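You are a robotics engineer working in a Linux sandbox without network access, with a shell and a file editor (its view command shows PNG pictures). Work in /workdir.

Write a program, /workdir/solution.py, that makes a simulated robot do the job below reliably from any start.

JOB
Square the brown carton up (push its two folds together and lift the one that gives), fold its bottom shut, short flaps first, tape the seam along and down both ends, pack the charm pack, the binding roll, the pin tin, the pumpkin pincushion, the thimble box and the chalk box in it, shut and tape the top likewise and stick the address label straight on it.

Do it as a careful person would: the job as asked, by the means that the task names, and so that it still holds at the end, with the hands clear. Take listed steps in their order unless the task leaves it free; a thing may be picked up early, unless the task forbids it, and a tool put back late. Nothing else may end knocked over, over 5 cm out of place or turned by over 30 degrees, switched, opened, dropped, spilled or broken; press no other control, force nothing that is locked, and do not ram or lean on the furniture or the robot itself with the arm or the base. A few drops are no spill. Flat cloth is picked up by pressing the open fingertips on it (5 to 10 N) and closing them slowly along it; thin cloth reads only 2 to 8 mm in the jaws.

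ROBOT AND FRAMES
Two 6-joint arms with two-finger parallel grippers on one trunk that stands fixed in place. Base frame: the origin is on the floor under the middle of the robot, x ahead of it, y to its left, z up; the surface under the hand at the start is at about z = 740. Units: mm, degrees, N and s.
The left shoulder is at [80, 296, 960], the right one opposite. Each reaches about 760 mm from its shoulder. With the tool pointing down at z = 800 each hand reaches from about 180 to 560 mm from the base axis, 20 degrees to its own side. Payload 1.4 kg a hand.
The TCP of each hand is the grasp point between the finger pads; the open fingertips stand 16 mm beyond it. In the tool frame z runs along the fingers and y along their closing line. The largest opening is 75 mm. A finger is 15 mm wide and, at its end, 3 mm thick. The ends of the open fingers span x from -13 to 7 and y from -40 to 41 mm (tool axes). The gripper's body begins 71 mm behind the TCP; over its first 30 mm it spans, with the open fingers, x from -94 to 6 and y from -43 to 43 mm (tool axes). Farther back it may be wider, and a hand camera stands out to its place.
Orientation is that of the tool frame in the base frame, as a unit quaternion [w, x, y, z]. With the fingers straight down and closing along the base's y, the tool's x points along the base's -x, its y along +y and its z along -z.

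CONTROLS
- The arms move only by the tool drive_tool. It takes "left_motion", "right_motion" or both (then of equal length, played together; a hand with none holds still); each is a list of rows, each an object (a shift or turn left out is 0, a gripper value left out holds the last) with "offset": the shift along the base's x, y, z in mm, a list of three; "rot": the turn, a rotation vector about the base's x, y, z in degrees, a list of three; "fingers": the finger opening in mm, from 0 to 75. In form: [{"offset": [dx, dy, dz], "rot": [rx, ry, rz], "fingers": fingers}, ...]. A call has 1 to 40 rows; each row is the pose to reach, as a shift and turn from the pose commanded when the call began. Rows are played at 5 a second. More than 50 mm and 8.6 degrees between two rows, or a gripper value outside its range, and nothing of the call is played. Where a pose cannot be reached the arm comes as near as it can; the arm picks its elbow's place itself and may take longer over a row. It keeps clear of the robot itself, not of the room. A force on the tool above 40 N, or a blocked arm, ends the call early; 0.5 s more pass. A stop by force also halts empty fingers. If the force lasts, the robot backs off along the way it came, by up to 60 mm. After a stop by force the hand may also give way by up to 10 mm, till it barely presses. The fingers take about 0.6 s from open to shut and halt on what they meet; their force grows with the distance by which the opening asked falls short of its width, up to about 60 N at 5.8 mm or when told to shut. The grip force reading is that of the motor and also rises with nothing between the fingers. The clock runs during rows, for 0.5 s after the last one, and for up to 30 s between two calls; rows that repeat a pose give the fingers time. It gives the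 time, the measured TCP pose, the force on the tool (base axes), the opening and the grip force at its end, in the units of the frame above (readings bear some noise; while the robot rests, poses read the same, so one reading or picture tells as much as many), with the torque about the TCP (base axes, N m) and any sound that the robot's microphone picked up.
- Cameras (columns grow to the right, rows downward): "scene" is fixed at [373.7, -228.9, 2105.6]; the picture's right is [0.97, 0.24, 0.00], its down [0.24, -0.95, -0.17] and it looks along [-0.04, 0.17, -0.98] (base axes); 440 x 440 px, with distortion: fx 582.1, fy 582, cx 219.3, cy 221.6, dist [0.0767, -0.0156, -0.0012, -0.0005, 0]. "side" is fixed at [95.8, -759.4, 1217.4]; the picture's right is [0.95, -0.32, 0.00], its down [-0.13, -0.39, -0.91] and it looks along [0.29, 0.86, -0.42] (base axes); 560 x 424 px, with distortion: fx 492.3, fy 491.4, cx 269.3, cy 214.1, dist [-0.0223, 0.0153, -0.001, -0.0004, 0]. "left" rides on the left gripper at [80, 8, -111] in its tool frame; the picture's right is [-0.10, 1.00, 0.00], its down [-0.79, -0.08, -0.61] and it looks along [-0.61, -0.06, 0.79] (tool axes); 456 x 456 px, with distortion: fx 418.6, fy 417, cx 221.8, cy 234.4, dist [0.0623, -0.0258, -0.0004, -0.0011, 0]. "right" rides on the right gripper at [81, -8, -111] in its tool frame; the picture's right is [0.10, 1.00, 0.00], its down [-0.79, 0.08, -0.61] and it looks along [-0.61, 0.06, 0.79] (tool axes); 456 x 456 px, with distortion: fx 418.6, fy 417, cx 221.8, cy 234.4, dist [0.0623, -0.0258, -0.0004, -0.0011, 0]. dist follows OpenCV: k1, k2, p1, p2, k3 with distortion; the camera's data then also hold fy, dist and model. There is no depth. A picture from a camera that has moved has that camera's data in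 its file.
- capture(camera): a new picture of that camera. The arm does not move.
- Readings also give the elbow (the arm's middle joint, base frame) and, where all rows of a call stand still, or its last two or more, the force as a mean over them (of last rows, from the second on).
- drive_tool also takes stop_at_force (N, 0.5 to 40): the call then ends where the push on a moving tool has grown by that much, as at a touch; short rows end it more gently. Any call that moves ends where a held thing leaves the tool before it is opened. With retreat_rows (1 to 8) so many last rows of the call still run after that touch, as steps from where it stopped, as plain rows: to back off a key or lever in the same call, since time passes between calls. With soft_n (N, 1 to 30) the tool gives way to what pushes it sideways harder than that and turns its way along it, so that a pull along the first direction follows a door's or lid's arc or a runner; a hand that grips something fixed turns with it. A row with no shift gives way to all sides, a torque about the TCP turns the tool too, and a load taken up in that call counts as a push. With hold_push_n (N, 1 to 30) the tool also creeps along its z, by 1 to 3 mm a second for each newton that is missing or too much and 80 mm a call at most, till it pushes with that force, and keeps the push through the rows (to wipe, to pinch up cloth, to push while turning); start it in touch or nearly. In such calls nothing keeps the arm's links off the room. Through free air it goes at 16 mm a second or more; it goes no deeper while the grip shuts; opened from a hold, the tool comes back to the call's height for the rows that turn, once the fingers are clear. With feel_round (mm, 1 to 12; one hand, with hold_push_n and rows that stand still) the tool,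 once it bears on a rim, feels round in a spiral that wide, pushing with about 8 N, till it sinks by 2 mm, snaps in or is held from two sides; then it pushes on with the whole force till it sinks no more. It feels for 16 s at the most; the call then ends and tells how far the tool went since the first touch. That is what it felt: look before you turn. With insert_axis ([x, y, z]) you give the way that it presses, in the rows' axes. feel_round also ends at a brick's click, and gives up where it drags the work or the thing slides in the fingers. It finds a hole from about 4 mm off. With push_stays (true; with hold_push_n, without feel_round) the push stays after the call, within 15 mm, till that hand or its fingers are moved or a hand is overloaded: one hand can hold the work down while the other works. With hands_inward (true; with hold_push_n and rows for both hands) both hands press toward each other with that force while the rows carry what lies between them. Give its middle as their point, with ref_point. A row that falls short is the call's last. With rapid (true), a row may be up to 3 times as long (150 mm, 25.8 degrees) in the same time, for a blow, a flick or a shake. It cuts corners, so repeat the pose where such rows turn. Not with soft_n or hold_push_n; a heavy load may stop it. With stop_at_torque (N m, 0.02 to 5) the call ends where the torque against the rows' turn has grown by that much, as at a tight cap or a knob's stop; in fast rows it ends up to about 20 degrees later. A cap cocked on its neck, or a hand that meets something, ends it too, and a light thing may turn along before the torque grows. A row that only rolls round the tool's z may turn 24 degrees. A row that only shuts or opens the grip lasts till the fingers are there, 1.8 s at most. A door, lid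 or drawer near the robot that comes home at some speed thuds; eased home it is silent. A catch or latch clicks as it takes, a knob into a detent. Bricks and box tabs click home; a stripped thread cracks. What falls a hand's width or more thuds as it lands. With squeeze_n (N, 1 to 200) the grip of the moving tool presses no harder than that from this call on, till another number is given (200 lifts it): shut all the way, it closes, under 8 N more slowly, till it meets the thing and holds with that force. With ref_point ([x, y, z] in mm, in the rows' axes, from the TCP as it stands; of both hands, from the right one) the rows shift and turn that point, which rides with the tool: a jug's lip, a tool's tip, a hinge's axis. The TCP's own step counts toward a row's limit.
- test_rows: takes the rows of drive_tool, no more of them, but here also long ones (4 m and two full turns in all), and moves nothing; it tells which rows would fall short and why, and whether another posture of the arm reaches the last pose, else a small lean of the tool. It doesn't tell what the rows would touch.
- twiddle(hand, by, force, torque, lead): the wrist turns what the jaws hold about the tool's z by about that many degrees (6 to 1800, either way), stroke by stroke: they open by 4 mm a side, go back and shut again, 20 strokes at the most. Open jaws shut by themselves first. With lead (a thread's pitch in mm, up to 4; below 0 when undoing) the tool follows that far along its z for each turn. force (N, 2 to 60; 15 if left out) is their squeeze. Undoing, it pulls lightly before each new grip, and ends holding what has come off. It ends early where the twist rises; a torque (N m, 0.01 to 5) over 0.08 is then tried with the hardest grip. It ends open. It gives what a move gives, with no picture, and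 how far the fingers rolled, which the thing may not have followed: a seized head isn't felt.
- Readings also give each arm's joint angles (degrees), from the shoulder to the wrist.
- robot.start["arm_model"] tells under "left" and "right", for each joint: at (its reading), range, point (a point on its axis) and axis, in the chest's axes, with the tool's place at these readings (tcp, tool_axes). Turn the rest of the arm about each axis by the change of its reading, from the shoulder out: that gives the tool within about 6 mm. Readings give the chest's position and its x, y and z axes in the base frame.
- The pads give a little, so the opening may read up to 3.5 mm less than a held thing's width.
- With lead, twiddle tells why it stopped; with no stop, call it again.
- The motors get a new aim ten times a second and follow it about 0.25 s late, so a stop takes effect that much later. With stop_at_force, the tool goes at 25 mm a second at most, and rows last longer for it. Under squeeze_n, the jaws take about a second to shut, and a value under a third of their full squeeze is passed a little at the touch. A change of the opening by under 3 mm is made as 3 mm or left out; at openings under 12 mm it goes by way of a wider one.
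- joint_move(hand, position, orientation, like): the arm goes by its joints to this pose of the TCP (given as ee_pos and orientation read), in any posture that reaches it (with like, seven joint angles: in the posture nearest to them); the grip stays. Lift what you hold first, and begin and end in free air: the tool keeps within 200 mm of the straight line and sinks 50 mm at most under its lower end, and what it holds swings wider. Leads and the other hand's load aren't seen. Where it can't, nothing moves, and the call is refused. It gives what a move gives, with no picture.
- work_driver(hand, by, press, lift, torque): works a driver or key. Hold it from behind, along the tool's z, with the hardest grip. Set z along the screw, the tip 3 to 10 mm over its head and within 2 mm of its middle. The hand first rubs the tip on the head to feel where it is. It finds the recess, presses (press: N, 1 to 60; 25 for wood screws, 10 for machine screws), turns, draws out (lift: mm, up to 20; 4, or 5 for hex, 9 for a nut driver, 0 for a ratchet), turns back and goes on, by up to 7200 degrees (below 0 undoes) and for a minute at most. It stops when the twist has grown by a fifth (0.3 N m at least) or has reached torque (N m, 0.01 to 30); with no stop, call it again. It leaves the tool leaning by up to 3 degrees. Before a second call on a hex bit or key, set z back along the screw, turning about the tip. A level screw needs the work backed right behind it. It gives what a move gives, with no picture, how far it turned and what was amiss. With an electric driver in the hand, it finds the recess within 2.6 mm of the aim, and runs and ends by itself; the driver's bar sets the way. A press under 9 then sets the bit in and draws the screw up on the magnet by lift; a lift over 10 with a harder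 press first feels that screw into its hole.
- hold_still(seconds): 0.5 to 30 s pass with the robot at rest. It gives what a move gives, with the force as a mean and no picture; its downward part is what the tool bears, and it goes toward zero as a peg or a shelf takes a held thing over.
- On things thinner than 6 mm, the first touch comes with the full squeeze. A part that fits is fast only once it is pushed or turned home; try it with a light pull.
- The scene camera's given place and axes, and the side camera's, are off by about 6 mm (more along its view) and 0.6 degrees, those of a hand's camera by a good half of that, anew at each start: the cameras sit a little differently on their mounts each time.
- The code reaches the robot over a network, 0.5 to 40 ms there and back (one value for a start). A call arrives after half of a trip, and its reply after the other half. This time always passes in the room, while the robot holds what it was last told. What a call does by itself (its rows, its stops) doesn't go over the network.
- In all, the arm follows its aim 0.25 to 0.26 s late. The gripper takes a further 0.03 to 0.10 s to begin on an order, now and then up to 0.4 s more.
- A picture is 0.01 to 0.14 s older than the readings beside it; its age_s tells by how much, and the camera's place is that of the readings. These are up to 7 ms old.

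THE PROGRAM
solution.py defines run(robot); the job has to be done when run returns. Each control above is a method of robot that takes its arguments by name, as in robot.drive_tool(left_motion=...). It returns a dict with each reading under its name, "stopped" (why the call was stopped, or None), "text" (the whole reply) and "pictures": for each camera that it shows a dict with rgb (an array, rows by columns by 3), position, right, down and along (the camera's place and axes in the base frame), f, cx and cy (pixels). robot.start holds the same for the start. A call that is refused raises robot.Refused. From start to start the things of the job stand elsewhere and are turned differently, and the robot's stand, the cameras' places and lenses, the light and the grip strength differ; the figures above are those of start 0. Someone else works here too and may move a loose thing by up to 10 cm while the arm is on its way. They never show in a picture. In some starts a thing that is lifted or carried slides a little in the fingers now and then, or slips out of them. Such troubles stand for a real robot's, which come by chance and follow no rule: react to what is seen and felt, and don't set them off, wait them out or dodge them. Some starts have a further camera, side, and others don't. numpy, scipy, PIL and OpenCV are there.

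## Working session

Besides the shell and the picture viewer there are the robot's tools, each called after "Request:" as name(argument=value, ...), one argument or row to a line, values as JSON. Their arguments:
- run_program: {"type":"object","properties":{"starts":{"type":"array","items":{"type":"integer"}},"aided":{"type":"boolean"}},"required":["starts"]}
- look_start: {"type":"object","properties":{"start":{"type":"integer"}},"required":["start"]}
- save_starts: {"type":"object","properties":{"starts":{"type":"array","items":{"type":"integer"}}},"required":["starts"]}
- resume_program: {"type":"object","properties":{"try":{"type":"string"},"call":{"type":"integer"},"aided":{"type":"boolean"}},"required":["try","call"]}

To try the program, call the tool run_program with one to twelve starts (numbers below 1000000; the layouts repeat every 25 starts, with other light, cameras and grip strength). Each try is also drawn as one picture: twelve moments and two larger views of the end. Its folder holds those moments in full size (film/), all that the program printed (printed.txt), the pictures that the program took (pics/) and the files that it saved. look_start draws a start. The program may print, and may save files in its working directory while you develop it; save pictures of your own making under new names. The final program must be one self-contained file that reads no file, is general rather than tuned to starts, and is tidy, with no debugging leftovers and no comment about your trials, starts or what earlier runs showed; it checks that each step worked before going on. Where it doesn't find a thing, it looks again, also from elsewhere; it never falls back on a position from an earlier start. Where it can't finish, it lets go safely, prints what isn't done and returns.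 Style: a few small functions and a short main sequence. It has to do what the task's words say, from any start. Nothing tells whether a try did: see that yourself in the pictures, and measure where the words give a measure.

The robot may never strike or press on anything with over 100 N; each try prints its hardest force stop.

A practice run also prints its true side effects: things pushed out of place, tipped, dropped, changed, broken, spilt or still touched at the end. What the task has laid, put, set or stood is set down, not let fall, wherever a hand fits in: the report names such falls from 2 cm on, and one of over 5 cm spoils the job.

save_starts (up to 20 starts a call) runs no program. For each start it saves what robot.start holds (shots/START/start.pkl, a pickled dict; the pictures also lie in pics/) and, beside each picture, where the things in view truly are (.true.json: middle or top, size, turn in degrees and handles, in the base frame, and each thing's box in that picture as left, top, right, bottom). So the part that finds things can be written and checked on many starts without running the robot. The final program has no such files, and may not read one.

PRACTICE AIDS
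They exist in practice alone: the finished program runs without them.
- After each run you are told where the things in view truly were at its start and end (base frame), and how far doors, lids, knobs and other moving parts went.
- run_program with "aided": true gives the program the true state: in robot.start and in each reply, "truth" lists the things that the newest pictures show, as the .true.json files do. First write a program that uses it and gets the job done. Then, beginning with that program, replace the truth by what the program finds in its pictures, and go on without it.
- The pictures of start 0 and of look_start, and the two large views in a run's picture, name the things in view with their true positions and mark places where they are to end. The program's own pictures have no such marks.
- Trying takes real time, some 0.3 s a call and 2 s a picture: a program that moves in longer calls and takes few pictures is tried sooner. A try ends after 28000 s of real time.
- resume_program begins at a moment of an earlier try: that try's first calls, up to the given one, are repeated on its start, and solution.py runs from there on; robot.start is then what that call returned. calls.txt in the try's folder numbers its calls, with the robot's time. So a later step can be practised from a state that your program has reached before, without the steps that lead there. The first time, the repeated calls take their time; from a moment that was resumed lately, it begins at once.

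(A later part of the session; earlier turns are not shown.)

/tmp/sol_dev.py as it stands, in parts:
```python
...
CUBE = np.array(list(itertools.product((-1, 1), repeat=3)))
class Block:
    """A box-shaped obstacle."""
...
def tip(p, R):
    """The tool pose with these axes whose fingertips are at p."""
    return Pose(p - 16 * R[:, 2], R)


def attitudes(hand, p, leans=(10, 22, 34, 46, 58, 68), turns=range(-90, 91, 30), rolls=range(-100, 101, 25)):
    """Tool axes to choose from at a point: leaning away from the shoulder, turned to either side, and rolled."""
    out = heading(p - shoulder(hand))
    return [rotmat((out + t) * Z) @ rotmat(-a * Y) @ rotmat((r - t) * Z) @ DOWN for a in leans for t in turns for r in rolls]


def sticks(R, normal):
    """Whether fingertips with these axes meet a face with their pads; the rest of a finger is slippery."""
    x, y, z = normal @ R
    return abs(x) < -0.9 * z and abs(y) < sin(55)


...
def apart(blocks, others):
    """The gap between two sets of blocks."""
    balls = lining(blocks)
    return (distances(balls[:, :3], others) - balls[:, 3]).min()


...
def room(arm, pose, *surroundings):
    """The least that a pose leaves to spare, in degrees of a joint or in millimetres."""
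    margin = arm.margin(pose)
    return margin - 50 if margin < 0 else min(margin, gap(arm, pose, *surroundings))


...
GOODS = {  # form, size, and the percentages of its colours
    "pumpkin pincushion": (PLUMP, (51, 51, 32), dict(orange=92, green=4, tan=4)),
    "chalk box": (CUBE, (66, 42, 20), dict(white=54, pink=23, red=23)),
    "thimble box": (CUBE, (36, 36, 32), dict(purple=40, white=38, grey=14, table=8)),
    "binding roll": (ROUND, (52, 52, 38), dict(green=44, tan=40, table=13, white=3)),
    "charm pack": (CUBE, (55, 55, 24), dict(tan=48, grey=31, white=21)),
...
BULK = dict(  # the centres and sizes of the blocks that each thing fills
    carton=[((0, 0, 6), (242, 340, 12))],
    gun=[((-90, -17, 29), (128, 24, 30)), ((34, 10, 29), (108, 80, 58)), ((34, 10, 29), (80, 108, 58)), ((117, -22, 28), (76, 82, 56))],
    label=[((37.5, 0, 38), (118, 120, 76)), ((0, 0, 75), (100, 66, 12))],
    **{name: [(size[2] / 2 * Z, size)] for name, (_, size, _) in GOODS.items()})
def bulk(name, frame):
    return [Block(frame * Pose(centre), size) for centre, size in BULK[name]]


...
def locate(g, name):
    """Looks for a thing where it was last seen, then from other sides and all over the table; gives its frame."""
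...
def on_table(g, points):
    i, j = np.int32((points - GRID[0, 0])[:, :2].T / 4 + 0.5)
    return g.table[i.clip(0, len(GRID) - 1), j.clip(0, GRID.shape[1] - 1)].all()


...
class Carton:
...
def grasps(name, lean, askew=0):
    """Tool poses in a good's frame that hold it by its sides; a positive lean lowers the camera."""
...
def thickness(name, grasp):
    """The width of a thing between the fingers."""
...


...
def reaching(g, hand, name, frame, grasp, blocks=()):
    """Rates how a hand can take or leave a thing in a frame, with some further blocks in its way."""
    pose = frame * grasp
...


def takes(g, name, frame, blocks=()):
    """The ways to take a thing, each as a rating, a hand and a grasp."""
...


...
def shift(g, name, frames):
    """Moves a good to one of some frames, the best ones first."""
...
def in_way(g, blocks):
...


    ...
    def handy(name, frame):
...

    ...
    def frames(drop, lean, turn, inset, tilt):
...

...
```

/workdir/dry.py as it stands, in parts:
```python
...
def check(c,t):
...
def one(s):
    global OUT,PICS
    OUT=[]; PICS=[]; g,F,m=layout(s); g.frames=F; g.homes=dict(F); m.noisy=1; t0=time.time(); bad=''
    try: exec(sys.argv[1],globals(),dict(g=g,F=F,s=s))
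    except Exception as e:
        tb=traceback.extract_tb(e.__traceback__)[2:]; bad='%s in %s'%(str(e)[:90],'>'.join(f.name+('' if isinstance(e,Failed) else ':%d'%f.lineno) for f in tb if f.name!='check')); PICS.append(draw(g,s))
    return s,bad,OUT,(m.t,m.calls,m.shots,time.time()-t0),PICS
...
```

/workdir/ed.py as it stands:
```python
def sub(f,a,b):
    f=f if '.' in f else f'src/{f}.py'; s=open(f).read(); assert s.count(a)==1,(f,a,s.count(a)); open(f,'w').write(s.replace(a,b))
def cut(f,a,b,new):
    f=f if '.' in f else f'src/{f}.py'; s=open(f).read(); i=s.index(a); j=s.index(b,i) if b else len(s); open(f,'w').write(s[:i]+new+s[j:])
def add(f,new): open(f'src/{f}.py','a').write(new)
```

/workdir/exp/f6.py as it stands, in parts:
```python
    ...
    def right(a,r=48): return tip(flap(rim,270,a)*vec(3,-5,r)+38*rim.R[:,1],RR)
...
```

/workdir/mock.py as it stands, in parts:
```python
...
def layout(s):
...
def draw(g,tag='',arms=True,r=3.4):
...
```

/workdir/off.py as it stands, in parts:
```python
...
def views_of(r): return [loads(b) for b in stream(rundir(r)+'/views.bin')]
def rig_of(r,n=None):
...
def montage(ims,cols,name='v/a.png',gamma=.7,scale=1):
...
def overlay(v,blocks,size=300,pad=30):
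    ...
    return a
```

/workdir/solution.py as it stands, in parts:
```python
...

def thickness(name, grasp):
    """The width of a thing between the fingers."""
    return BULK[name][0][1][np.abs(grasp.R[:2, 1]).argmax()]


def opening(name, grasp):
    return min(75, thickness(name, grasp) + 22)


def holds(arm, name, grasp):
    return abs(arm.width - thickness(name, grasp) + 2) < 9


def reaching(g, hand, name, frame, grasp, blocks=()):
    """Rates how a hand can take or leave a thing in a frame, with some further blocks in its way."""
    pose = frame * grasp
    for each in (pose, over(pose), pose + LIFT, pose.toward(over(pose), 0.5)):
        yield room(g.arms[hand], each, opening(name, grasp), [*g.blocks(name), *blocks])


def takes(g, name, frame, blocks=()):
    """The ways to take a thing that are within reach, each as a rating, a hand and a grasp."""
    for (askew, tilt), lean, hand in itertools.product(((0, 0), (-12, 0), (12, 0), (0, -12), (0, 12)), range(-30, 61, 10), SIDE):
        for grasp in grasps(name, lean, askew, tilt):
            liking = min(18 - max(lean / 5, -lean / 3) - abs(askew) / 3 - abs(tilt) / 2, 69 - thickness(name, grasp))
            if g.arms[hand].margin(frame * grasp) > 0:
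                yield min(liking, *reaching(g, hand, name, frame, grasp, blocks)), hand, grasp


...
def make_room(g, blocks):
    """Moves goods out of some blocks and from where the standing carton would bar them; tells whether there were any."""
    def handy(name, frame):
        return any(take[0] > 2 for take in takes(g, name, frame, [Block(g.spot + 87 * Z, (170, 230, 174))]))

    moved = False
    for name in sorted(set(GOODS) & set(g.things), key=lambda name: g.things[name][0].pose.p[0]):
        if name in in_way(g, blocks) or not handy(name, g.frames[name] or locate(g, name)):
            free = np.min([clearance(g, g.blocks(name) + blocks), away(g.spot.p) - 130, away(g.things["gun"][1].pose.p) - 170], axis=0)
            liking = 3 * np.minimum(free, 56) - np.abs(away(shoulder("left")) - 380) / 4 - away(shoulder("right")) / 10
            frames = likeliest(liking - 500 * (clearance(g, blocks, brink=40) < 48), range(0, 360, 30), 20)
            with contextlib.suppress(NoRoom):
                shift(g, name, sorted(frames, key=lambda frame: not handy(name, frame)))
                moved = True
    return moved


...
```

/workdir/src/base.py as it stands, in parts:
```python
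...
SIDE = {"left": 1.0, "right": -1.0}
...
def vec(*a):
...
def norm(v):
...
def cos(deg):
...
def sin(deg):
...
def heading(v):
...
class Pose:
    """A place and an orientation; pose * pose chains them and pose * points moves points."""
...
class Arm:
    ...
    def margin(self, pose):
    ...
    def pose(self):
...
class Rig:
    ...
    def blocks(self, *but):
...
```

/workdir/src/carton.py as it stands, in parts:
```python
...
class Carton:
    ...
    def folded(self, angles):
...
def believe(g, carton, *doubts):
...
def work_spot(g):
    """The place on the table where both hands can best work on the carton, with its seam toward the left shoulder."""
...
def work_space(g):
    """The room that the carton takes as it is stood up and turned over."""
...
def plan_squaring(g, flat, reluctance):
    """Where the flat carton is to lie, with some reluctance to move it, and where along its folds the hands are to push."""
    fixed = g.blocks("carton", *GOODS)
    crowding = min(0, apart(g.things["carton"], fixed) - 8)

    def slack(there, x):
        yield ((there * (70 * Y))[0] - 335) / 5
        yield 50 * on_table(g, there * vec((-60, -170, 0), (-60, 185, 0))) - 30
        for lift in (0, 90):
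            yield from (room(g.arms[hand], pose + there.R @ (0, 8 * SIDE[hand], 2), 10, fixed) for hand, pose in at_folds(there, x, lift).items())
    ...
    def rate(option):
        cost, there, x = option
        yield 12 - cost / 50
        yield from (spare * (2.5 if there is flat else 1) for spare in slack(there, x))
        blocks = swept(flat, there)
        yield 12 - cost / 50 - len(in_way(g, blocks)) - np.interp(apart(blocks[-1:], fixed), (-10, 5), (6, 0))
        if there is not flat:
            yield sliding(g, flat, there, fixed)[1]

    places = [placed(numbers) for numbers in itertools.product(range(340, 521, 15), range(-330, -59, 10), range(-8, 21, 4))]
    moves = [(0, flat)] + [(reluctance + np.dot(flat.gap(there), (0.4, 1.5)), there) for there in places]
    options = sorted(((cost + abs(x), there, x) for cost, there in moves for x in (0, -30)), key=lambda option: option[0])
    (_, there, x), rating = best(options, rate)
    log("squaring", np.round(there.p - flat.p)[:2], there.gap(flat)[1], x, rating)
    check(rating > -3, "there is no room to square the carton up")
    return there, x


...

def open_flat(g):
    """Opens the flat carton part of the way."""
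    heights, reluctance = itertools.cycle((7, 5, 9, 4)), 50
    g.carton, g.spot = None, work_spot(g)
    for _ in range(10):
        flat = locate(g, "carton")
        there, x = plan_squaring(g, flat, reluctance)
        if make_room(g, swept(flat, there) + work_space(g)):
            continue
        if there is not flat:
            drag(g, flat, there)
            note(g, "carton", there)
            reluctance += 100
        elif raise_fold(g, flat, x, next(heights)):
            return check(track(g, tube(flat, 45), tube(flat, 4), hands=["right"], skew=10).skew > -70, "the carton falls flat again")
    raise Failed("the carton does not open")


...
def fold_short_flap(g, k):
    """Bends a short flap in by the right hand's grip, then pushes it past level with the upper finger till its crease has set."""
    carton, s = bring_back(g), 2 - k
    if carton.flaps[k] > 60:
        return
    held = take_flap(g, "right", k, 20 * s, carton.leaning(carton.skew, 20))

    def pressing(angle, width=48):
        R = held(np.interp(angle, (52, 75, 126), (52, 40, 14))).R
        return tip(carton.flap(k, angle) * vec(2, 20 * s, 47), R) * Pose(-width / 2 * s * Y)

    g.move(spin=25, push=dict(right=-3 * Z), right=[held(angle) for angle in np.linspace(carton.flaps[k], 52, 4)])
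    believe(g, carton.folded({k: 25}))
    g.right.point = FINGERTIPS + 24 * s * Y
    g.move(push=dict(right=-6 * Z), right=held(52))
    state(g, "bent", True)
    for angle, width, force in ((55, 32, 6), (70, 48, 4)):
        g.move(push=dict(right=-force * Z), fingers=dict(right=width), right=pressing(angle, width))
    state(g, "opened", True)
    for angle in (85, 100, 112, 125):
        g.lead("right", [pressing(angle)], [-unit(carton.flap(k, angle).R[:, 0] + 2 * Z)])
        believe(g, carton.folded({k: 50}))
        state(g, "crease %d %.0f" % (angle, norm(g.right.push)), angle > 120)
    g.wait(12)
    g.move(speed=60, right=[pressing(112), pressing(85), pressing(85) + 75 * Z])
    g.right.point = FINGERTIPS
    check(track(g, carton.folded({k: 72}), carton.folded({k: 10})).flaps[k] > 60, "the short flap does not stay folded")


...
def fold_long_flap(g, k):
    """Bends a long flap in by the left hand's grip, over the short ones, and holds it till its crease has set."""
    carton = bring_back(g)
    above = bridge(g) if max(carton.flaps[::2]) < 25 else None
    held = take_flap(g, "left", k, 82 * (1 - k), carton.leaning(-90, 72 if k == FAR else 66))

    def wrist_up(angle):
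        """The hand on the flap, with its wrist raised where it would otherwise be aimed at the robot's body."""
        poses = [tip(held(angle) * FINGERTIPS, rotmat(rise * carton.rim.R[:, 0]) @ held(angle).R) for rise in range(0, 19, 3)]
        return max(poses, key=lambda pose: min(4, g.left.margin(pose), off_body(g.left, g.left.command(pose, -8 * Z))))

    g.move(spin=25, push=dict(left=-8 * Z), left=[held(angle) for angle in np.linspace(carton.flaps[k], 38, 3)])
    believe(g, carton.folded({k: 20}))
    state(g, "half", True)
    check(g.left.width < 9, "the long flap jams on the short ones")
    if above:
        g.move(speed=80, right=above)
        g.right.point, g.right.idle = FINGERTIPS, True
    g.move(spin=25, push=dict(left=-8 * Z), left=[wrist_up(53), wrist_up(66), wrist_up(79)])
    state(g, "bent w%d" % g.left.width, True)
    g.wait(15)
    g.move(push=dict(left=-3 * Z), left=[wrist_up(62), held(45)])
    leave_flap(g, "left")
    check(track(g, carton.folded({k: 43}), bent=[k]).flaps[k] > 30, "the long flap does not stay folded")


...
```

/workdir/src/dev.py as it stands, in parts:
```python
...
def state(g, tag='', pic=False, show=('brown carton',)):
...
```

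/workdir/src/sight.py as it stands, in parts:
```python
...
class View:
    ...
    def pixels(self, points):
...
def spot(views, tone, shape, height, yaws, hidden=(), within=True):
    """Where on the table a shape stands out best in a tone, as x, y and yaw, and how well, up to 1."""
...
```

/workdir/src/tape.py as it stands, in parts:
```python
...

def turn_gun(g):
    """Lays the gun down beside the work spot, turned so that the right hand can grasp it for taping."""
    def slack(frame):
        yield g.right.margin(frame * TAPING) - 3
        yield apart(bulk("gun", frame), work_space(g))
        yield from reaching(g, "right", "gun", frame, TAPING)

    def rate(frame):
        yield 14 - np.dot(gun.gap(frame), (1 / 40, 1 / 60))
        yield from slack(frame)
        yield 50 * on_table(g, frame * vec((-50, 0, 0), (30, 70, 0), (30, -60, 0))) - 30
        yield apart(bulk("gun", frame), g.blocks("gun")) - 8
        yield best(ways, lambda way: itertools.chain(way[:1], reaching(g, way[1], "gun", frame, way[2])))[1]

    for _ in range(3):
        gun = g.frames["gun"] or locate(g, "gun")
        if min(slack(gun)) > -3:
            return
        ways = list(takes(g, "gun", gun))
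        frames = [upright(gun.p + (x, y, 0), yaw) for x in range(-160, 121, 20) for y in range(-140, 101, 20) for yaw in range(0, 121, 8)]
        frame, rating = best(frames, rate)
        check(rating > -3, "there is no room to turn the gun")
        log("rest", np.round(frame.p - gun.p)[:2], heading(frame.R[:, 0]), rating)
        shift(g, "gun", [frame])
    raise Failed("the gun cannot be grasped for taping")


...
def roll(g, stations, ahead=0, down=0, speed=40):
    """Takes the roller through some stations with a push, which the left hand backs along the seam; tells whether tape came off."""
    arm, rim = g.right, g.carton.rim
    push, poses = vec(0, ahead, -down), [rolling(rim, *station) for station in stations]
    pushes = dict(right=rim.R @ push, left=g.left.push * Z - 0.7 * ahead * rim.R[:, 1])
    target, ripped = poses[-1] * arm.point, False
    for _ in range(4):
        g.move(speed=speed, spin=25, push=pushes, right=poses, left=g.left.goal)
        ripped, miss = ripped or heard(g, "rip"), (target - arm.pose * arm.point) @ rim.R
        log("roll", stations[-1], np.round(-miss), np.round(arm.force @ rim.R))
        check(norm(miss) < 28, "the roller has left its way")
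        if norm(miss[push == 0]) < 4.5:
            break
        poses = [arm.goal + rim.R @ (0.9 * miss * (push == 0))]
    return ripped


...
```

View /workdir/v/a.png

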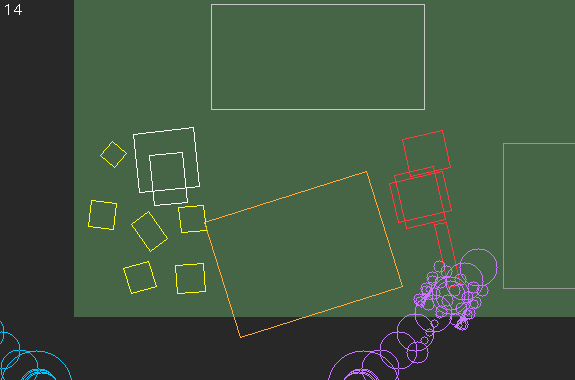

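```bash
cd /workdir; cat > /tmp/e1.py <<'E'
exec(open('/workdir/mock.py').read())
import multiprocessing
def log(*a):
    global LAST; LAST=a
def one(s):
    g,F,m=layout(s); g.frames=F; g.spot=work_spot(g); o=[]
    for k in range(2):
        try: plan_squaring(g,F['carton'],50)
        except Failed: pass
        o.append('%s %.0f° r%.1f'%(LAST[1].astype(int),LAST[2],LAST[4]))
        del g.things['gun']; g.things['gun']=[]
    return s,o,np.round(F['carton'].p[:2]),round(heading(F['carton'].R[:,0])),np.round(F['gun'].p[:2]),round(heading(F['gun'].R[:,0])),np.round(g.spot.p[:2]),np.round(F['label'].p[:2])
for r in multiprocessing.Pool(2).imap(one,range(25)): print(*r)
E
time python3 /tmp/e1.py 2>&1 | sed 's/\. / /g; s/\.\]/]/g; s/  */ /g'
```

```text
0 ['[0 0] 0° r6.5', '[ 37 -35] 0° r10.0'] [348 -95] 0 [ 382 -363] 10 [ 432 -152] [531 205]
1 ['[-113 -26] 60° r8.3', '[-68 -56] 48° r8.8'] [528 -54] 68 [ 518 -360] -4 [ 440 -184] [625 195]
2 ['[-27 3] 18° r9.2', '[-12 -27] 22° r10.1'] [ 472 -263] -22 [ 513 -526] 7 [ 444 -192] [722 67]
3 ['[0 0] 0° r9.4', '[-53 -45] 0° r10.4'] [ 498 -245] 0 [ 539 -504] 10 [ 444 -192] [681 55]
4 ['[0 0] 0° r10.4', '[0 0] 0° r11.0'] [ 398 -195] 0 [ 436 -465] 10 [ 444 -192] [581 105]
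5 ['[-9 8] 17° r8.8', '[0 0] 0° r12.0'] [ 394 -308] 13 [ 415 -573] 17 [ 444 -192] [631 7]
6 ['[0 0] 0° r10.4', '[0 0] 0° r11.0'] [ 461 -181] 6 [ 552 -432] 28 [ 444 -192] [720 181]
7 ['[ 17 -23] 13° r4.9', '[ 62 -33] 1° r10.4'] [338 -77] 9 [ 380 -366] 15 [ 452 -152] [564 233]
8 ['[-56 -11] 3° r9.3', '[0 0] 0° r11.0'] [ 501 -179] 11 [ 547 -454] -4 [ 444 -192] [702 149]
9 ['[0 0] 0° r11.0', '[0 0] 0° r11.0'] [ 370 -276] -9 [ 420 -545] 10 [ 444 -192] [596 68]
10 ['[-42 -3] 1° r10.0', '[0 0] 0° r12.0'] [ 442 -227] 9 [ 470 -500] 10 [ 444 -192] [622 100]
11 ['[43 0] 13° r7.7', '[ 73 -110] 1° r9.9'] [ 327 -220] 9 [ 390 -490] 10 [ 444 -192] [509 161]
12 ['[-13 5] 4° r9.8', '[ 2 -15] 0° r10.9'] [ 398 -245] 0 [ 433 -517] 10 [ 444 -192] [581 55]
13 ['[ -9 -26] 18° r10.0', '[0 0] 0° r11.0'] [394 -94] 18 [ 464 -388] 20 [ 444 -184] [631 205]
14 ['[ 19 -13] 10° r3.3', '[ 64 -43] 2° r10.3'] [ 351 -207] 18 [ 435 -458] 13 [ 444 -192] [502 63]
15 ['[0 0] 0° r10.4', '[0 0] 0° r11.0'] [ 438 -344] -1 [ 490 -583] 16 [ 444 -192] [623 -19]
16 ['[ 1 -26] 0° r10.8', '[ 1 -26] 0° r10.8'] [ 459 -224] 0 [ 528 -560] 9 [ 444 -192] [736 -13]
17 ['[-32 -23] 27° r9.3', '[ -2 -13] 11° r10.5'] [ 417 -287] 27 [ 418 -584] 3 [ 444 -192] [583 55]
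18 ['[64 -4] 8° r9.2', '[ 79 -24] 0° r10.3'] [ 321 -266] 4 [ 438 -536] 15 [ 444 -192] [592 107]
19 ['[ 2 -100] 4° r5.9', '[ 32 -10] 0° r10.7'] [ 353 -120] -4 [ 374 -351] 7 [ 448 -148] [560 246]
20 ['[0 0] 0° r11.4', '[0 0] 0° r12.0'] [ 398 -145] 0 [ 439 -436] 10 [ 444 -192] [581 155]
21 ['[-31 2] 10° r9.5', '[ -1 -18] 14° r10.5'] [ 431 -272] -18 [ 450 -545] 8 [ 444 -192] [624 86]
22 ['[-15 14] 1° r10.5', '[-15 14] 1° r10.5'] [ 490 -264] 1 [ 582 -545] 7 [ 472 -192] [655 51]
23 ['[-48 11] 8° r8.8', '[0 0] 0° r11.0'] [ 433 -181] 4 [ 403 -435] 10 [ 444 -192] [586 187]
24 ['[ 1 -20] 20° r10.2', '[ 16 -20] 0° r10.8'] [ 399 -100] 20 [ 480 -402] 16 [ 444 -192] [681 193]
real	0m53.043s
user	1m26.537s
sys	0m0.130s
```

```bash
cd /workdir; python3 - <<'E'
from ed import *
sub('goods','''        if name in in_way(g, blocks) or not handy(name, g.frames[name] or locate(g, name)):
''','''        barring = name in in_way(g, blocks)
        if barring or not handy(name, g.frames[name] or locate(g, name)):
''')
sub('goods','''            with contextlib.suppress(NoRoom):
                shift(g, name, sorted(frames, key=lambda frame: not handy(name, frame)))
''','''            better = [frame for frame in frames if handy(name, frame)]
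            with contextlib.suppress(NoRoom):
                shift(g, name, better + [frame for frame in frames if barring and frame not in better])
''')
sub('tape','''def turn_gun(g):
    """Lays the gun down beside the work spot, turned so that the right hand can grasp it for taping."""''','''def turn_gun(g, blocks=()):
    """Lays the gun down beside the work spot and clear of some blocks, turned so that the right hand can grasp it for taping."""''')
sub('tape','''apart(bulk("gun", frame), work_space(g))''','''apart(bulk("gun", frame), [*work_space(g), *blocks])''')
sub('carton','''and where along its folds the hands are to push."""''','''where along its folds the hands are to push, and how well that will do."""''')
sub('carton','''    check(rating > -3, "there is no room to square the carton up")
    return there, x
''','''    return there, x, rating
''')
sub('carton','''        there, x = plan_squaring(g, flat, reluctance)
''','''        there, x, rating = plan_squaring(g, flat, reluctance)
        if rating < 5 and "gun" not in g.homes:
            with contextlib.suppress(Failed):
                turn_gun(g, [Block(flat * Pose((0, -240, 40)), (180, 160, 80))])
                there, x, rating = plan_squaring(g, flat, reluctance)
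        check(rating > -3, "there is no room to square the carton up")
''')
sub('carton','np.interp(apart(blocks[-1:], fixed), (-10, 5), (6, 0))','np.interp(apart(blocks[-1:], fixed), (-40, -10, 5), (14, 6, 0))')
sub('dry.py','g.homes=dict(F); ','')
E
time python3 -u dry.py 'open_flat(g); PICS.append(draw(g,s)); steps(g,2,4,tries=False); PICS.append(draw(g,s))' 14 7 v
```

```text
14 squaring [19 -13] 10 -30 3; shift charm l [340 204] 12; shift pin t l [268 204] 11; squaring [19 147] 6 0 4; shift bindi l [652 156] 10; shift chalk l [604 204] 5; shift pumpk l [676 84] -1; TIGHT put:5 lJ 0; TIGHT let_go:3 lJ 1; TIGHT let_go:4 lJ 1; squaring [19 147] 6 0 4; drag 15; still [0 0 0] 100; squaring [0 0] 0 0 9; shift pumpk l [292 -300] -1; TIGHT pick:8 lJ 1; TIGHT pick:10 lJ 1; TIGHT pick:14 lJ 1; squaring [0 0] 0 0 9; still [0 0 0] 100; rest [0 0] 40 14; shift gun r [435 -458] 12; stand r 50 0 -1 9 
7 squaring [17 -23] 13 -30 5; drag 15; still [0 0 0] 100; squaring [0 0] 0 -30 11; still [0 0 0] 100; rest [-80 20] 104 10; shift gun r [300 -346] 11; stand r 50 0 -1 10 
low: 
max s/calls/pics/cpu [367 166  43 157]
real	2m37.971s
user	2m46.335s
sys	0m0.128s
```

View /workdir/v/a.png

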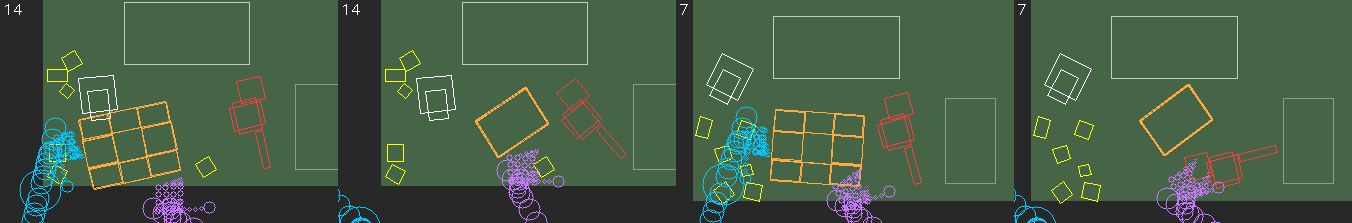

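```bash
cd /workdir; python3 - <<'E'
from ed import *
sub('tape','''def turn_gun(g, blocks=()):
    """Lays the gun down beside the work spot and clear of some blocks, turned so that the right hand can grasp it for taping."""''','''def turn_gun(g):
    """Lays the gun down beside the work spot, turned so that the right hand can grasp it for taping."""''')
sub('tape','''apart(bulk("gun", frame), [*work_space(g), *blocks])''','''apart(bulk("gun", frame), work_space(g))''')
sub('carton','''        if rating < 5 and "gun" not in g.homes:
            with contextlib.suppress(Failed):
                turn_gun(g, [Block(flat * Pose((0, -240, 40)), (180, 160, 80))])
                there, x, rating = plan_squaring(g, flat, reluctance)
''','''        if rating < 7 and "gun" not in g.homes and move_gun_aside(g, flat):
            continue
''')
sub('carton','''def open_flat(g):''','''def move_gun_aside(g, flat):
    """Lays the gun further from the flat carton's right fold; tells whether there was room for that."""
    gun = g.frames["gun"] or locate(g, "gun")
    frames = [gun + -far * flat.R[:, 1] for far in (110, 90, 70, 50)]
    with contextlib.suppress(NoRoom):
        shift(g, "gun", [frame for frame in frames if apart(bulk("gun", frame), g.blocks("gun")) > 15])
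        return True


def open_flat(g):''')
E
time python3 -u dry.py 'open_flat(g); PICS.append(draw(g,s)); steps(g,2,4,tries=False); PICS.append(draw(g,s))' 14 7 19 0 v
```

```text
14 squaring [19 -13] 10 -30 3; shift gun r [456 -525] 12; squaring [19 -63] 18 0 7; drag 14; still [0 0 0] 100; squaring [0 0] 0 0 12; still [0 0 0] 100; rest [0 60] 40 12; shift gun r [456 -465] 12; stand r 50 0 -1 10 
7 squaring [17 -23] 13 -30 5; shift gun r [391 -435] 12; squaring [47 -63] 17 -30 9; drag 15; still [0 0 0] 100; squaring [0 0] 0 -30 11; still [0 0 0] 100; rest [-160 -20] 32 10; shift gun r [231 -455] 10; shift gun r [231 -455] 12; stand r 40 -10 -1 14 
19 squaring [2 -100] 4 0 6; shift gun r [370 -421] 12; squaring [0 0] 0 -30 9; shift charm l [556 132] 11; shift pin t l [460 228] 12; squaring [0 0] 0 -30 11; still [0 0 0] 100; rest [-160 -40] 48 9; shift gun r [210 -461] 11; stand r 50 0 -1 10 
0 squaring [0 0] 0 -30 6; shift gun r [382 -433] 12; squaring [22 -55] 8 -30 9; drag 15; still [0 0 0] 100; squaring [0 0] 0 -30 11; still [0 0 0] 100; rest [-160 -20] 24 7; shift gun r [222 -453] 7; shift gun r [222 -453] 8; stand r 40 0 -1 15 
low: 
max s/calls/pics/cpu [234 108  28 267]
real	4m37.478s
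user	4m56.439s
sys	0m0.145s
```

View /workdir/v/a.png

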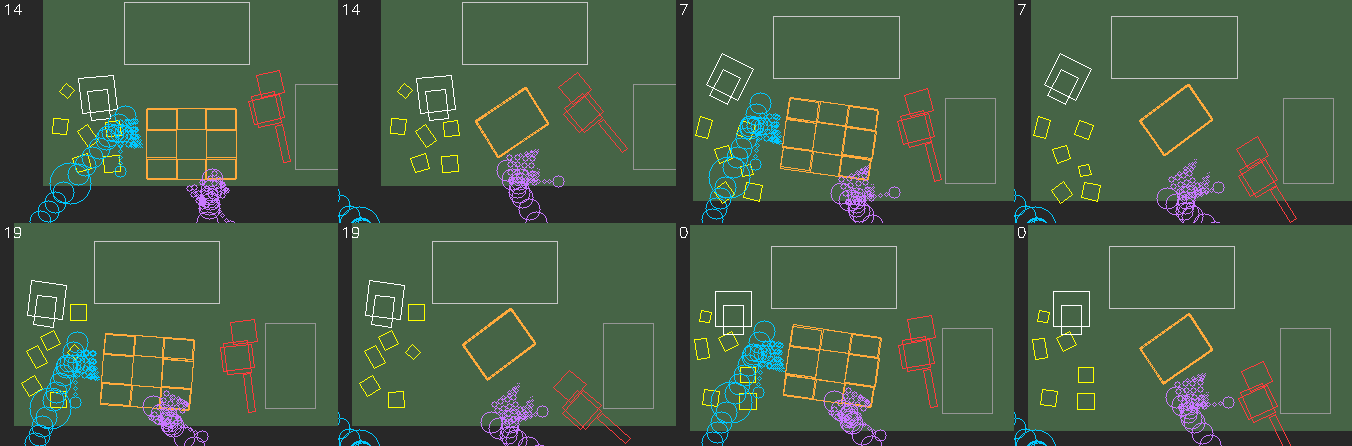

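```bash
cd /workdir; for R in runs/{098,099,103,104}_*; do s=${R##*start}; echo "$((s%25)) ${R:5} $(grep -m1 '^squaring' $R/log.txt | cut -c10-) | $(grep -m1 '^rest' $R/log.txt|cut -c6-) | $(grep -m1 '^shift gun' $R/log.txt | cut -c10-)"; done | sort -n | sed 's/\. / /g; s/\.\]/]/g; s/_start/_/' | awk '$1==0||$1==7||$1==19||$1==11||$1==14||$1==13'
```

```text
0 099_175 [0 0] 0.0 -30 4.9 | [-60 -60] 32.0 11.5 |  r [322 -421] 12.0
7 098_157 [22 -13] 12.9 -30 2.4 | [-40 -40] 32.0 12.3 |  r [329 -403] 12.0
7 103_182 [20 -22] 12.9 -30 3.4 | [-40 -40] 32.0 12.3 |  r [331 -403] 12.0
7 104_182 [10 -15] 13.0 -30 2.0 | [-40 -40] 32.0 12.3 |  r [325 -398] 12.0
11 098_161 [84 45] 11.4 0 7.9 | [0 0] 32.0 13.5 |  r [370 -485] 12.0
11 103_186 [52 -1] 16.4 -30 7.5 | [0 0] 32.0 13.5 |  r [373 -479] 12.0
13 098_163 [-14 -6] 18.3 0 10.0 | [-140 -100] 24.0 8.5 |  r [334 -476] 8.5
13 103_188 [-11 -14] 17.8 0 10.0 | [40 0] 56.0 12.4 |  r [508 -379] 12.0
14 098_164 [20 -21] 10.1 -30 3.4 | [0 0] 40.0 13.6 |  r [431 -472] 12.0
14 103_189 [22 128] 1.7 0 2.6 |  | 
14 104_189 [22 131] 1.5 0 3.1 | [0 0] 40.0 13.6 |  r [428 -478] 12.0
19 099_169 [0 0] 0.0 -30 9.3 | [-40 -60] 32.0 11.8 |  r [343 -427] 12.0
19 104_194 [0 0] 0.0 -30 7.7 | [-20 -60] 32.0 12.0 |  r [359 -423] 12.0
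```

```bash
cd /workdir; cat runs/{098,099,103,104}_*/log.txt | grep -o "crease [0-9]* [0-9]*" | sort | uniq -c | awk '{a[$3]=a[$3]" "$4":"$1} END{for(k in a)print k,a[k]}'; grep -n "STEP\|crease\|track\|TROUBLE\|bent\|opened" runs/104_start189/log.txt | sed -n '8,48p' | cut -c1-170
```

```text
85  0:10 1:13 11:1 14:2 2:13 3:5 4:14 5:6 6:55 7:23 8:12 9:20
100  0:9 1:17 14:1 2:17 3:18 4:28 5:7 6:53 7:15 8:7 9:2
112  0:3 1:13 14:1 2:16 3:24 4:35 5:11 6:51 7:12 8:6 9:2
125  0:2 1:11 11:1 13:2 14:73 2:12 3:22 4:28 5:12 6:7 7:1 8:2 9:1
78:STEP 269 turn_gun
84:STEP 285 stand_up
87:#300 track [444. -177. 861.] yaw 33 err [-1.1 -5.4 0. ] -0.8 skew -14 flaps [0. 0. 0. 0.] ['0.59', '0.04'] carton[378 -197 861] y-56 t90 BW=103 LW=76 RW=76
88:STEP 300 fold_short_flap 1
89:#307 bent carton[373 -200 861] y-61 t89 BW=99 FB=-7 LB=50 LT=-1 LW=80
90:#310 opened carton[372 -224 861] y-62 t90 BW=96 FB=-2 LB=44 LW=83
91:#316 crease 85 14 
92:#317 crease 100 14 
93:#323 crease 112 14 
94:#330 crease 125 14 carton[371 -225 877] y-61 t92 BW=98 LB=33 LW=81
95:#340 track [445. -234. 861.] yaw 26 err [-3. -6. 0.] -0.7 skew -8 flaps [0. 72. 0. 0.] ['0.56', '0.51'] carton[380 -251 861] y-63 t90 FB=-1 LB=23 RW=81
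96:STEP 340 fold_short_flap 3
98:#356 track [445. -198. 861.] yaw 33 err [-2.3 -4.7 0. ] -0.4 skew -8 flaps [0. 72. 0. 0.] ['0.51'] carton[383 -225 861] y-57 t90 BW=97 LW=82 RW=82
99:#363 bent carton[387 -219 861] y-59 t90 BB=-3 BW=95 RB=50 RW=84
100:#366 opened carton[384 -216 861] y-59 t90 BB=-1 BW=94 RB=48 RW=85
101:#371 crease 85 0 
102:#374 crease 100 4 
103:#375 crease 112 4 
104:#377 crease 125 4 carton[391 -219 861] y-58 t90 BW=90 RB=131 RW=89
105:#386 track [451. -187. 861.] yaw 32 err [-2. -4.3 0. ] -1.4 skew -0 flaps [0. 72. 0. 72.] ['0.51', '0.44'] carton[393 -221 861] y-57 t90 LW=89 RB=79
106:STEP 386 fold_long_flap 0
109:TROUBLE the long flap jams on the short ones 
110:#416 track [431. -210. 861.] yaw 35 err [-1.6 -4.3 0. ] -1.0 skew -2 flaps [20. 72. 0. 72.] ['0.48'] carton[372 -245 861] y-54 t90 LB=23 LT=-1 RB=80 RW=87
111:STEP 416 fold_long_flap 0
113:TROUBLE the flap is not in the fingers 
114:#443 track [443. -211. 861.] yaw 32 err [2.5 -2.6 0. ] 2.1 skew -4 flaps [20. 72. 0. 72.] ['0.37'] carton[377 -242 861] y-60 t90 FT=6
115:#451 track [443. -211. 861.] yaw 32 err [2.5 -2.5 0. ] 1.7 skew -4 flaps [20. 72. 0. 72.] ['0.36'] 
116:STEP 451 fold_long_flap 0
118:TROUBLE the flap is not in the fingers 
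119:#478 track [450. -221. 861.] yaw 26 err [3.5 -3.6 0. ] 1.7 skew -5 flaps [20. 72. 0. 72.] ['0.40'] carton[379 -243 861] y-66 t90 RB=79
120:STEP 478 tidy_up
```

```bash
cd /workdir; grep -n "STEP.*tape" runs/104_start196/log.txt; awk '/^STEP.* tape/{c++} c==1' runs/104_start196/log.txt | sed 's/\. / /g; s/\.\]/]/g' | cut -c1-150 | head -60; echo; for R in runs/{098,099,103,104}_*; do grep "^roll (115, -43" $R/log.txt | sed 's/\. / /g; s/\.\]/]/g; s/roll (115, -43, -54)//; s/\] \[.*/]/' | tr '\n' ' '; echo; done | cut -c1-110
```

```text
83:STEP 299 tape
121:STEP 380 tape
132:STEP 426 tape
STEP 299 tape
gun [445.1 -544.4 32 ] 0.47 0.40
#308 took gun 
#313 track [445 -201 861] yaw 28 err [-4.9 -5.7 0 ] -0.7 skew -1 flaps [46 72 50 72] ['0.52'] 
#316 seam 1 
#321 seam 6 
#324 seam 8 
#326 seam 8 
#331 seam held carton[387 -229 861] y-61 t90 BB=90 FB=90 LB=90 RB=90
roll (-122, -42, 42) [-2 1 -0] [1 -1 -5]
 #334 drive_tool None ['heard: rip, rip']
roll (-116, -11, 42) [-3 4 -4] [-1 -4 -5]
roll (-116, -11, 42) [-2 4 1] [-2 -5 -6]
#336 wall carton[386 -229 861] y-61 t90
roll (-90, 17, 5) [-1 -0 -1] [-0 -0 -6]
 #338 drive_tool None ['heard: rip']
roll (-58, 13, 5) [-2 4 -3] [-0 -1 3]
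#339 mid 
 #344 drive_tool None ['heard: rip, rip, rip, rip, rip']
 #345 drive_tool None ['heard: rip']
roll (50, 14, -54) [-5 -6 -5] [-3 -1 2]
roll (50, 14, -54) [-3 -3 -5] [0 -1 4]
aside [-2.9 -7.8 -5.6] 2.1
 #352 drive_tool None ['heard: rip, rip']
roll (92, 14, -54) [-5 -8 -4] [-0 -1 3]
roll (92, 14, -54) [-2 -4 -5] [-0 -2 2]
#354 end 
roll (122, 10, -54) [0 -3 2] [-2 -3 -5]
roll (123, -10, -54) [3 -1 5] [0 -1 -2]
roll (123, -10, -54) [0 1 1] [1 -0 -3]
 #358 drive_tool None ['heard: rip, rip']
roll (115, -43, -54) [1 -3 8] [0 7 -2]
 #359 drive_tool None ['heard: rip']
roll (115, -43, -54) [-8 -17 -1] [-1 5 -4]
roll (115, -43, -54) [-9 -28 -4] [-1 4 -4]
TROUBLE the roller has left its way 
 #367 drive_tool None ['heard: snap']
#380 track [493 -196 861] yaw 51 err [-6 -6.7 0 ] -0.2 skew -1 flaps [90 90 90 90] ['0.63', '0.58'] carton[454 -245 861] y-39 t90

 [-6 -12 7]  [-3 -12 -1]  [-1 -2 5]  [-0 -2 -0] 
 [0 -2 6]  [-0 -2 0]  [2 3 4]  [1 2 0] 
 [-6 -14 8]  [-3 -14 -1]  [1 1 6]  [1 1 0] 
 [-8 -16 6]  [-3 -15 -2]  [1 -3 7]  [1 -3 2]  [2 1 4] 
 [-9 -18 5]  [-2 -17 -3]  [1 1 3] 
 [-7 -11 6]  [-3 -10 -2]  [1 1 3] 
 [-5 -11 5]  [-4 -12 -0]  [-1 -3 5]  [-0 -3 -0] 
 [-8 -16 5]  [-3 -16 -1]  [0 3 3] 
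 [-6 -12 5]  [-2 -12 -1]  [3 0 5]  [2 -0 1] 
 [2 0 5]  [1 -1 0]  [4 2 5]  [2 1 0] 
 [-10 -19 7]  [-2 -17 -4]  [3 3 6]  [2 4 -0] 
 [-11 -18 5]  [-3 -17 -3]  [-5 -7 3]  [-4 -8 1] 

 [-8 -16 7]  [-3 -15 -3]  [1 2 5]  [1 2 1] 
 [0 -3 5]  [-1 -3 0]  [2 5 3] 
 [-6 -10 7]  [-1 -9 -1]  [2 -1 6]  [1 -2 1] 
 [-10 -18 5]  [-3 -17 -2]  [1 2 4] 
 [0 -1 7]  [0 -1 -1]  [5 8 4]  [2 7 -1] 
 [-6 -15 5]  [-3 -15 -1]  [-4 -9 3]  [-2 -9 0] 
 [-3 -3 5]  [-2 -3 -1]  [2 3 6]  [2 3 1] 
 [-0 -2 6]  [1 -1 1]  [-2 -3 5]  [-1 -3 0] 
 [-5 -9 2]  [-3 -10 -2]  [3 3 5]  [2 3 -1] 
 [-7 -17 5]  [-4 -17 -2]  [1 1 3] 
 [-1 -3 5]  [1 -3 1]  [-1 -1 5]  [-1 -1 -0] 
 [0 -2 7]  [-0 -2 -0]  [-1 -1 2] 
 [-7 -15 4]  [-3 -14 -3]  [3 4 3]  [3 4 2] 
 [3 2 5]  [0 1 1]  [2 2 4] 
 [-8 -16 7]  [-3 -16 -1] 
 [3 2 5]  [2 2 0]  [3 5 5]  [2 4 0] 
 [-1 -1 5]  [1 -1 0]  [-1 -0 2] 
 [-9 -18 6]  [-3 -16 -3]  [5 8 5]  [0 7 -1] 
 [-5 -11 5]  [-4 -11 -0]  [2 4 3] 
 [-10 -18 6]  [-3 -16 -2]  [0 -1 3] 
 [1 1 4]  [1 2 2]  [1 3 3] 

 [-35 -78 53]  [-6 -13 6]  [-3 -13 -1] 
 [-9 -15 7]  [-2 -14 -1]  [-0 1 5]  [-0 1 0] 

 [2 -2 8]  [1 -3 1]  [0 -1 6]  [-7 -14 0]  [-8 -20 -3]  [-6 -27 -3]  [1 -0 5]  [1 0 -0] 
 [-6 -11 6]  [-2 -11 -1]  [3 3 6]  [1 2 -0] 
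 [-7 -13 4]  [-5 -14 -0]  [0 -13 -3]  [-3 -6 3] 
 [1 0 5]  [1 1 1]  [1 3 2] 
 [-5 -10 5]  [-3 -10 -1]  [1 3 5]  [1 2 1] 
 [1 -3 6]  [-10 -16 -1]  [-10 -24 -2]  [1 -22 -1] 
 [1 -3 8]  [-8 -17 -1]  [-9 -28 -4] 
 [-6 -12 5]  [-2 -11 -2] 
 [1 -0 5]  [1 -0 0]  [1 1 4] 
 [-7 -14 2]  [-3 -14 -0]  [-4 -5 4]  [-1 -5 -2] 
```

```bash
cd /workdir; grep -n "chalk\|TROUBLE" runs/104_start197/log.txt | sed 's/\. / /g; s/\.\]/]/g' | cut -c1-130 | head -24; grep -h "shift chalk\|took chalk" runs/099_start172/log.txt | cut -c1-80; cat > /tmp/e2.py <<'E'
exec(open('/workdir/mock.py').read())
g=rig_of('104_197',72); a=draw(g,'197',r=1.2,arms=False)[120:430,170:480]
V=[v for v in views_of('104_197') if v.n<72]; B=g.things['chalk box']+g.things['label']; c=g.frames['chalk box'].p
V=sorted([v for v in V if (np.abs(v.pixels(c)-228)<150).all() and v.name!='scene'],key=lambda v:norm(v.pose.p-c))[:3]
montage([a]+[overlay(v,B,310) for v in V],4)
print(g.frames['chalk box'].p,heading(g.frames['chalk box'].R[:,0]),g.frames['label'].p,heading(g.frames['label'].R[:,0]))
E
python3 /tmp/e2.py
```

```text
6:chalk box [586.9 9.1 85.2] 0.67 0.64
17:chalk box [587.1 8.7 85 ] 0.67 0.63
25:shift chalk l [532 84] -1.0
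26:chalk box [588.2 8.8 85 ] 0.66 0.60
27:shift chalk l [532 84] -2.1
28:#87 took chalk box carton[488 -194 742] y-89 t0 BW=178 LW=2 RW=2
29:chalk box [596.1 9 78 ] 0.60 0.64
192:STEP 625 pack chalk box
193:stow chalk 0 -3 0 3 15 6.0
194:TROUBLE there is no room to move the chalk box 
196:STEP 637 pack chalk box
197:stow chalk 0 0 0 3 15 6.0
198:TROUBLE there is no room to move the chalk box 
200:STEP 653 pack chalk box
201:stow chalk 0 -9 0 3 0 6.0
202:TROUBLE there is no room to move the chalk box 
shift chalk l [508. 108.] -1.8
shift chalk l [508. 108.] -3.8
shift chalk l [388. 84.] -3.8
shift chalk l [388. 60.] -3.8
shift chalk r [436. -396.] 3
shift chalk r [436. -396.] 3
#607 took chalk box carton[506 -143 792] y-57 t90
#622 took chalk box RB=89
[587.1   8.7 740. ] 85.03205985055084 [649.7  47.  740. ] -0.6528132157344204
```

View /workdir/v/a.png

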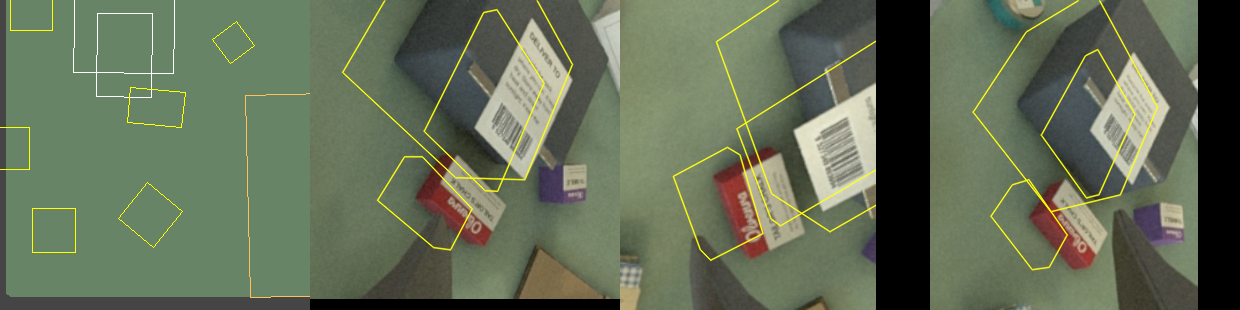

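```bash
cd /workdir; python3 - <<'E'
from ed import *
sub('tape','''    target, ripped = poses[-1] * arm.point, False
''','''    target, steered, ripped = poses[-1] * arm.point, (push == 0) * vec(ahead >= 0, 1, 1), False
''')
sub('tape','''check(norm(miss) < 28, "the roller has left its way")
        if norm(miss[push == 0]) < 4.5:
            break
        poses = [arm.goal + rim.R @ (0.9 * miss * (push == 0))]''','''check(norm(miss) < 35, "the roller has left its way")
        if norm(miss * steered) < 4.5:
            break
        poses = [arm.goal + rim.R @ (0.9 * miss * steered)]''')
sub('carton','''        believe(g, carton.folded({k: 50}))
        state(g, "crease %d %.0f" % (angle, norm(g.right.push)), angle > 120)
''','''        state(g, "crease %d %.0f" % (angle, norm(g.right.push)), angle > 120)
        if norm(g.right.push) < 12:
            believe(g, carton.folded({k: 50}))
    check(g.carton.flaps[k] > 25, "the short flap jams")
''')
sub('carton','carton.folded({k: 10})','carton.folded({k: 20})')
cut('goods','def thickness','def reaching','''def thickness(name, grasp):
    """The width of a thing between the fingers."""
    return BULK[name][0][1][np.abs(grasp.R[:2, 1]).argmax()]


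def slant(name, grasp):
    """How much wider a boxy thing is for being taken askew."""
    return 25 * np.abs(grasp.R[:2, 1]).min() * (name == "gun" or GOODS[name][0] is CUBE)


def opening(name, grasp):
    return min(75, thickness(name, grasp) + slant(name, grasp) + 22)


def holds(arm, name, grasp):
    return -11 < arm.width - thickness(name, grasp) < 7 + slant(name, grasp)


''')
sub('goods','(0, -12), (0, 12))','(0, -12), (0, 12), (-24, 0), (24, 0))')
sub('goods','69 - thickness(name, grasp))','67 - thickness(name, grasp) - slant(name, grasp))')
E
cat runs/{098,099,103,104}_*/log.txt | grep -c MOVED; cat > /tmp/e3.py <<'E'
exec(open('/workdir/mock.py').read())
import multiprocessing
for n in (72,625):
    g=rig_of('104_197',n); T=sorted(takes(g,'chalk box',g.frames['chalk box']),key=lambda t:-t[0])[:3]
    print([(round(r,1),h,np.round(p.R[:,1],2),np.round(p.R[:,2],2)) for r,h,p in T])
def one(s):
    g,F,m=layout(s); g.frames=F; r=np.random.default_rng(s); o=[]; del g.things['carton']; g.spot=work_spot(g)
    for name in GOODS:
        old=F[name]
        for k in range(3):
            for _ in range(100):
                a=r.uniform(0,360); f=old+r.uniform(40,100)*vec(cos(a),sin(a),0)
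                if apart(bulk(name,f),g.blocks(name))>8 and on_table(g,f*(CUBE*25.)): break
            best_=-99
            for t in takes(g,name,f):
                best_=max(best_,t[0])
                if best_>4: break
            o.append((round(best_),s,name[:5],np.round(f.p[:2]).astype(int).tolist()))
    return o
R=sum(multiprocessing.Pool(2).map(one,range(25)),[])
print(len(R),sorted(r for r in R if r[0]<2))
E
time python3 /tmp/e3.py
```

```text
3
[(np.float64(-2.5), 'left', array([ 1. , -0. ,  0.2]), array([ 0.2, -0.6, -0.8])), (np.float64(-2.5), 'right', array([ 1. , -0. ,  0.2]), array([ 0.2, -0.6, -0.8])), (np.float64(-3.6), 'right', array([ 0. ,  1. , -0.2]), array([ 0.6, -0.2, -0.8]))]
[(np.float64(-4.4), 'left', array([1. , 0.2, 0. ]), array([ 0.2, -0.8, -0.6])), (np.float64(-4.4), 'right', array([1. , 0.2, 0. ]), array([ 0.2, -0.8, -0.6])), (np.float64(-6.1), 'right', array([ 0. ,  1. , -0.2]), array([ 0.8, -0.1, -0.6]))]
450 [(-99, 22, 'pin t', [791, 140]), (-99, 22, 'pin t', [796, 125]), (-10, 20, 'thimb', [658, 227]), (-9, 8, 'thimb', [661, 114]), (-9, 13, 'pumpk', [745, 308]), (-6, 12, 'chalk', [516, 70]), (-6, 12, 'pumpk', [647, -47]), (-1, 15, 'thimb', [746, 98]), (-1, 20, 'thimb', [661, 240]), (-1, 22, 'thimb', [748, -108]), (0, 13, 'thimb', [582, 162]), (0, 22, 'pin t', [662, 112]), (1, 1, 'chalk', [659, 295]), (1, 2, 'chalk', [592, 116]), (1, 2, 'chalk', [592, 145]), (1, 3, 'chalk', [524, 102]), (1, 3, 'chalk', [537, 115]), (1, 12, 'chalk', [585, 150]), (1, 17, 'chalk', [520, 62]), (1, 24, 'chalk', [657, 296])]
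real	0m4.959s
user	0m9.238s
sys	0m0.108s
```

```bash
cd /workdir; cat > /tmp/e4.py <<'E'
exec(open('/workdir/mock.py').read())
name='chalk box'
G=[rig_of('104_197',72),rig_of('104_197',625),rig_of('099_172',72)]; g,F,m=layout(22); g.frames=F; G.append(g)
for g in G:
    f=g.frames[name]; R=[]
    for hand,lean,askew,tilt,off in itertools.product(SIDE,range(-30,61,10),(0,-12,12),(0,-12,12,-24,24),(0,-10,10,-20,20)):
        for gr in grasps(name,lean,askew,tilt):
            gr=gr+off*X
            if thickness(name,gr)<60 and g.arms[hand].margin(f*gr)>0: R.append((round(min(reaching(g,hand,name,f,gr)),1),hand[0],lean,askew,tilt,off))
    print(np.round(f.p[:2]),round(heading(f.R[:,0])),np.round(g.frames['label'].p[:2]),[tuple(map(str,r)) and ' '.join(map(str,r)) for r in sorted(R)[::-1][:5]])
    # fingertip drags
    R=[]
    for hand in SIDE:
        for off in (0,-12,12):
            p=f*vec(off,0,20)
            for A in attitudes(hand,p,(10,22,34,44)):
                if sticks(A,Z): R.append((round(room(g.arms[hand],tip(p,A),24,g.blocks(name)),1),hand[0],off,np.round(A[:,2],1)))
    print('   drag',sorted(R,key=lambda r:-r[0])[:2])
E
time python3 /tmp/e4.py
```

```text
[587.   9.] 85 [650.  47.] ['5.1 r 40 0 -24 -20', '5.1 r 40 -12 -24 -20', '4.9 l 10 0 24 -20', '3.9 r -10 12 24 -20', '3.7 r 0 12 24 -20']
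   drag [(np.float64(25.1), 'r', -12, array([ 0.6,  0.3, -0.7])), (np.float64(23.9), 'r', -12, array([ 0.4,  0.6, -0.7]))]
[596.   9.] 78 [650.  47.] ['2.0 l 0 -12 24 -20', '1.9 l -10 -12 24 -20', '-0.3 l 10 -12 24 -20', '-1.6 l 20 0 24 -20', '-1.7 l 0 0 24 -20']
   drag [(np.float64(18.2), 'l', -12, array([ 0.6, -0.3, -0.7])), (np.float64(16.5), 'l', -12, array([ 0.5, -0.3, -0.8]))]
[576.  13.] 85 [635.  53.] ['3.0 r 30 -12 -24 -20', '1.7 l 0 0 24 -20', '1.3 l 10 0 24 -20', '0.9 l 0 0 24 -10', '0.8 l 10 -12 24 -20']
   drag [(np.float64(21.9), 'r', -12, array([ 0.3,  0.6, -0.7])), (np.float64(19.7), 'l', -12, array([ 0.5, -0.3, -0.8]))]
[591.  14.] 86 [655.  51.] ['5.4 r 40 0 -24 -20', '5.2 r 40 -12 -24 -20', '4.8 r -10 12 24 -20', '4.6 r 0 12 24 -20', '4.4 r 40 0 -12 -20']
   drag [(np.float64(24.5), 'r', -12, array([ 0.6,  0.3, -0.7])), (np.float64(23.3), 'r', -12, array([ 0.4,  0.6, -0.7]))]
real	0m3.823s
user	0m3.971s
sys	0m0.052s
```

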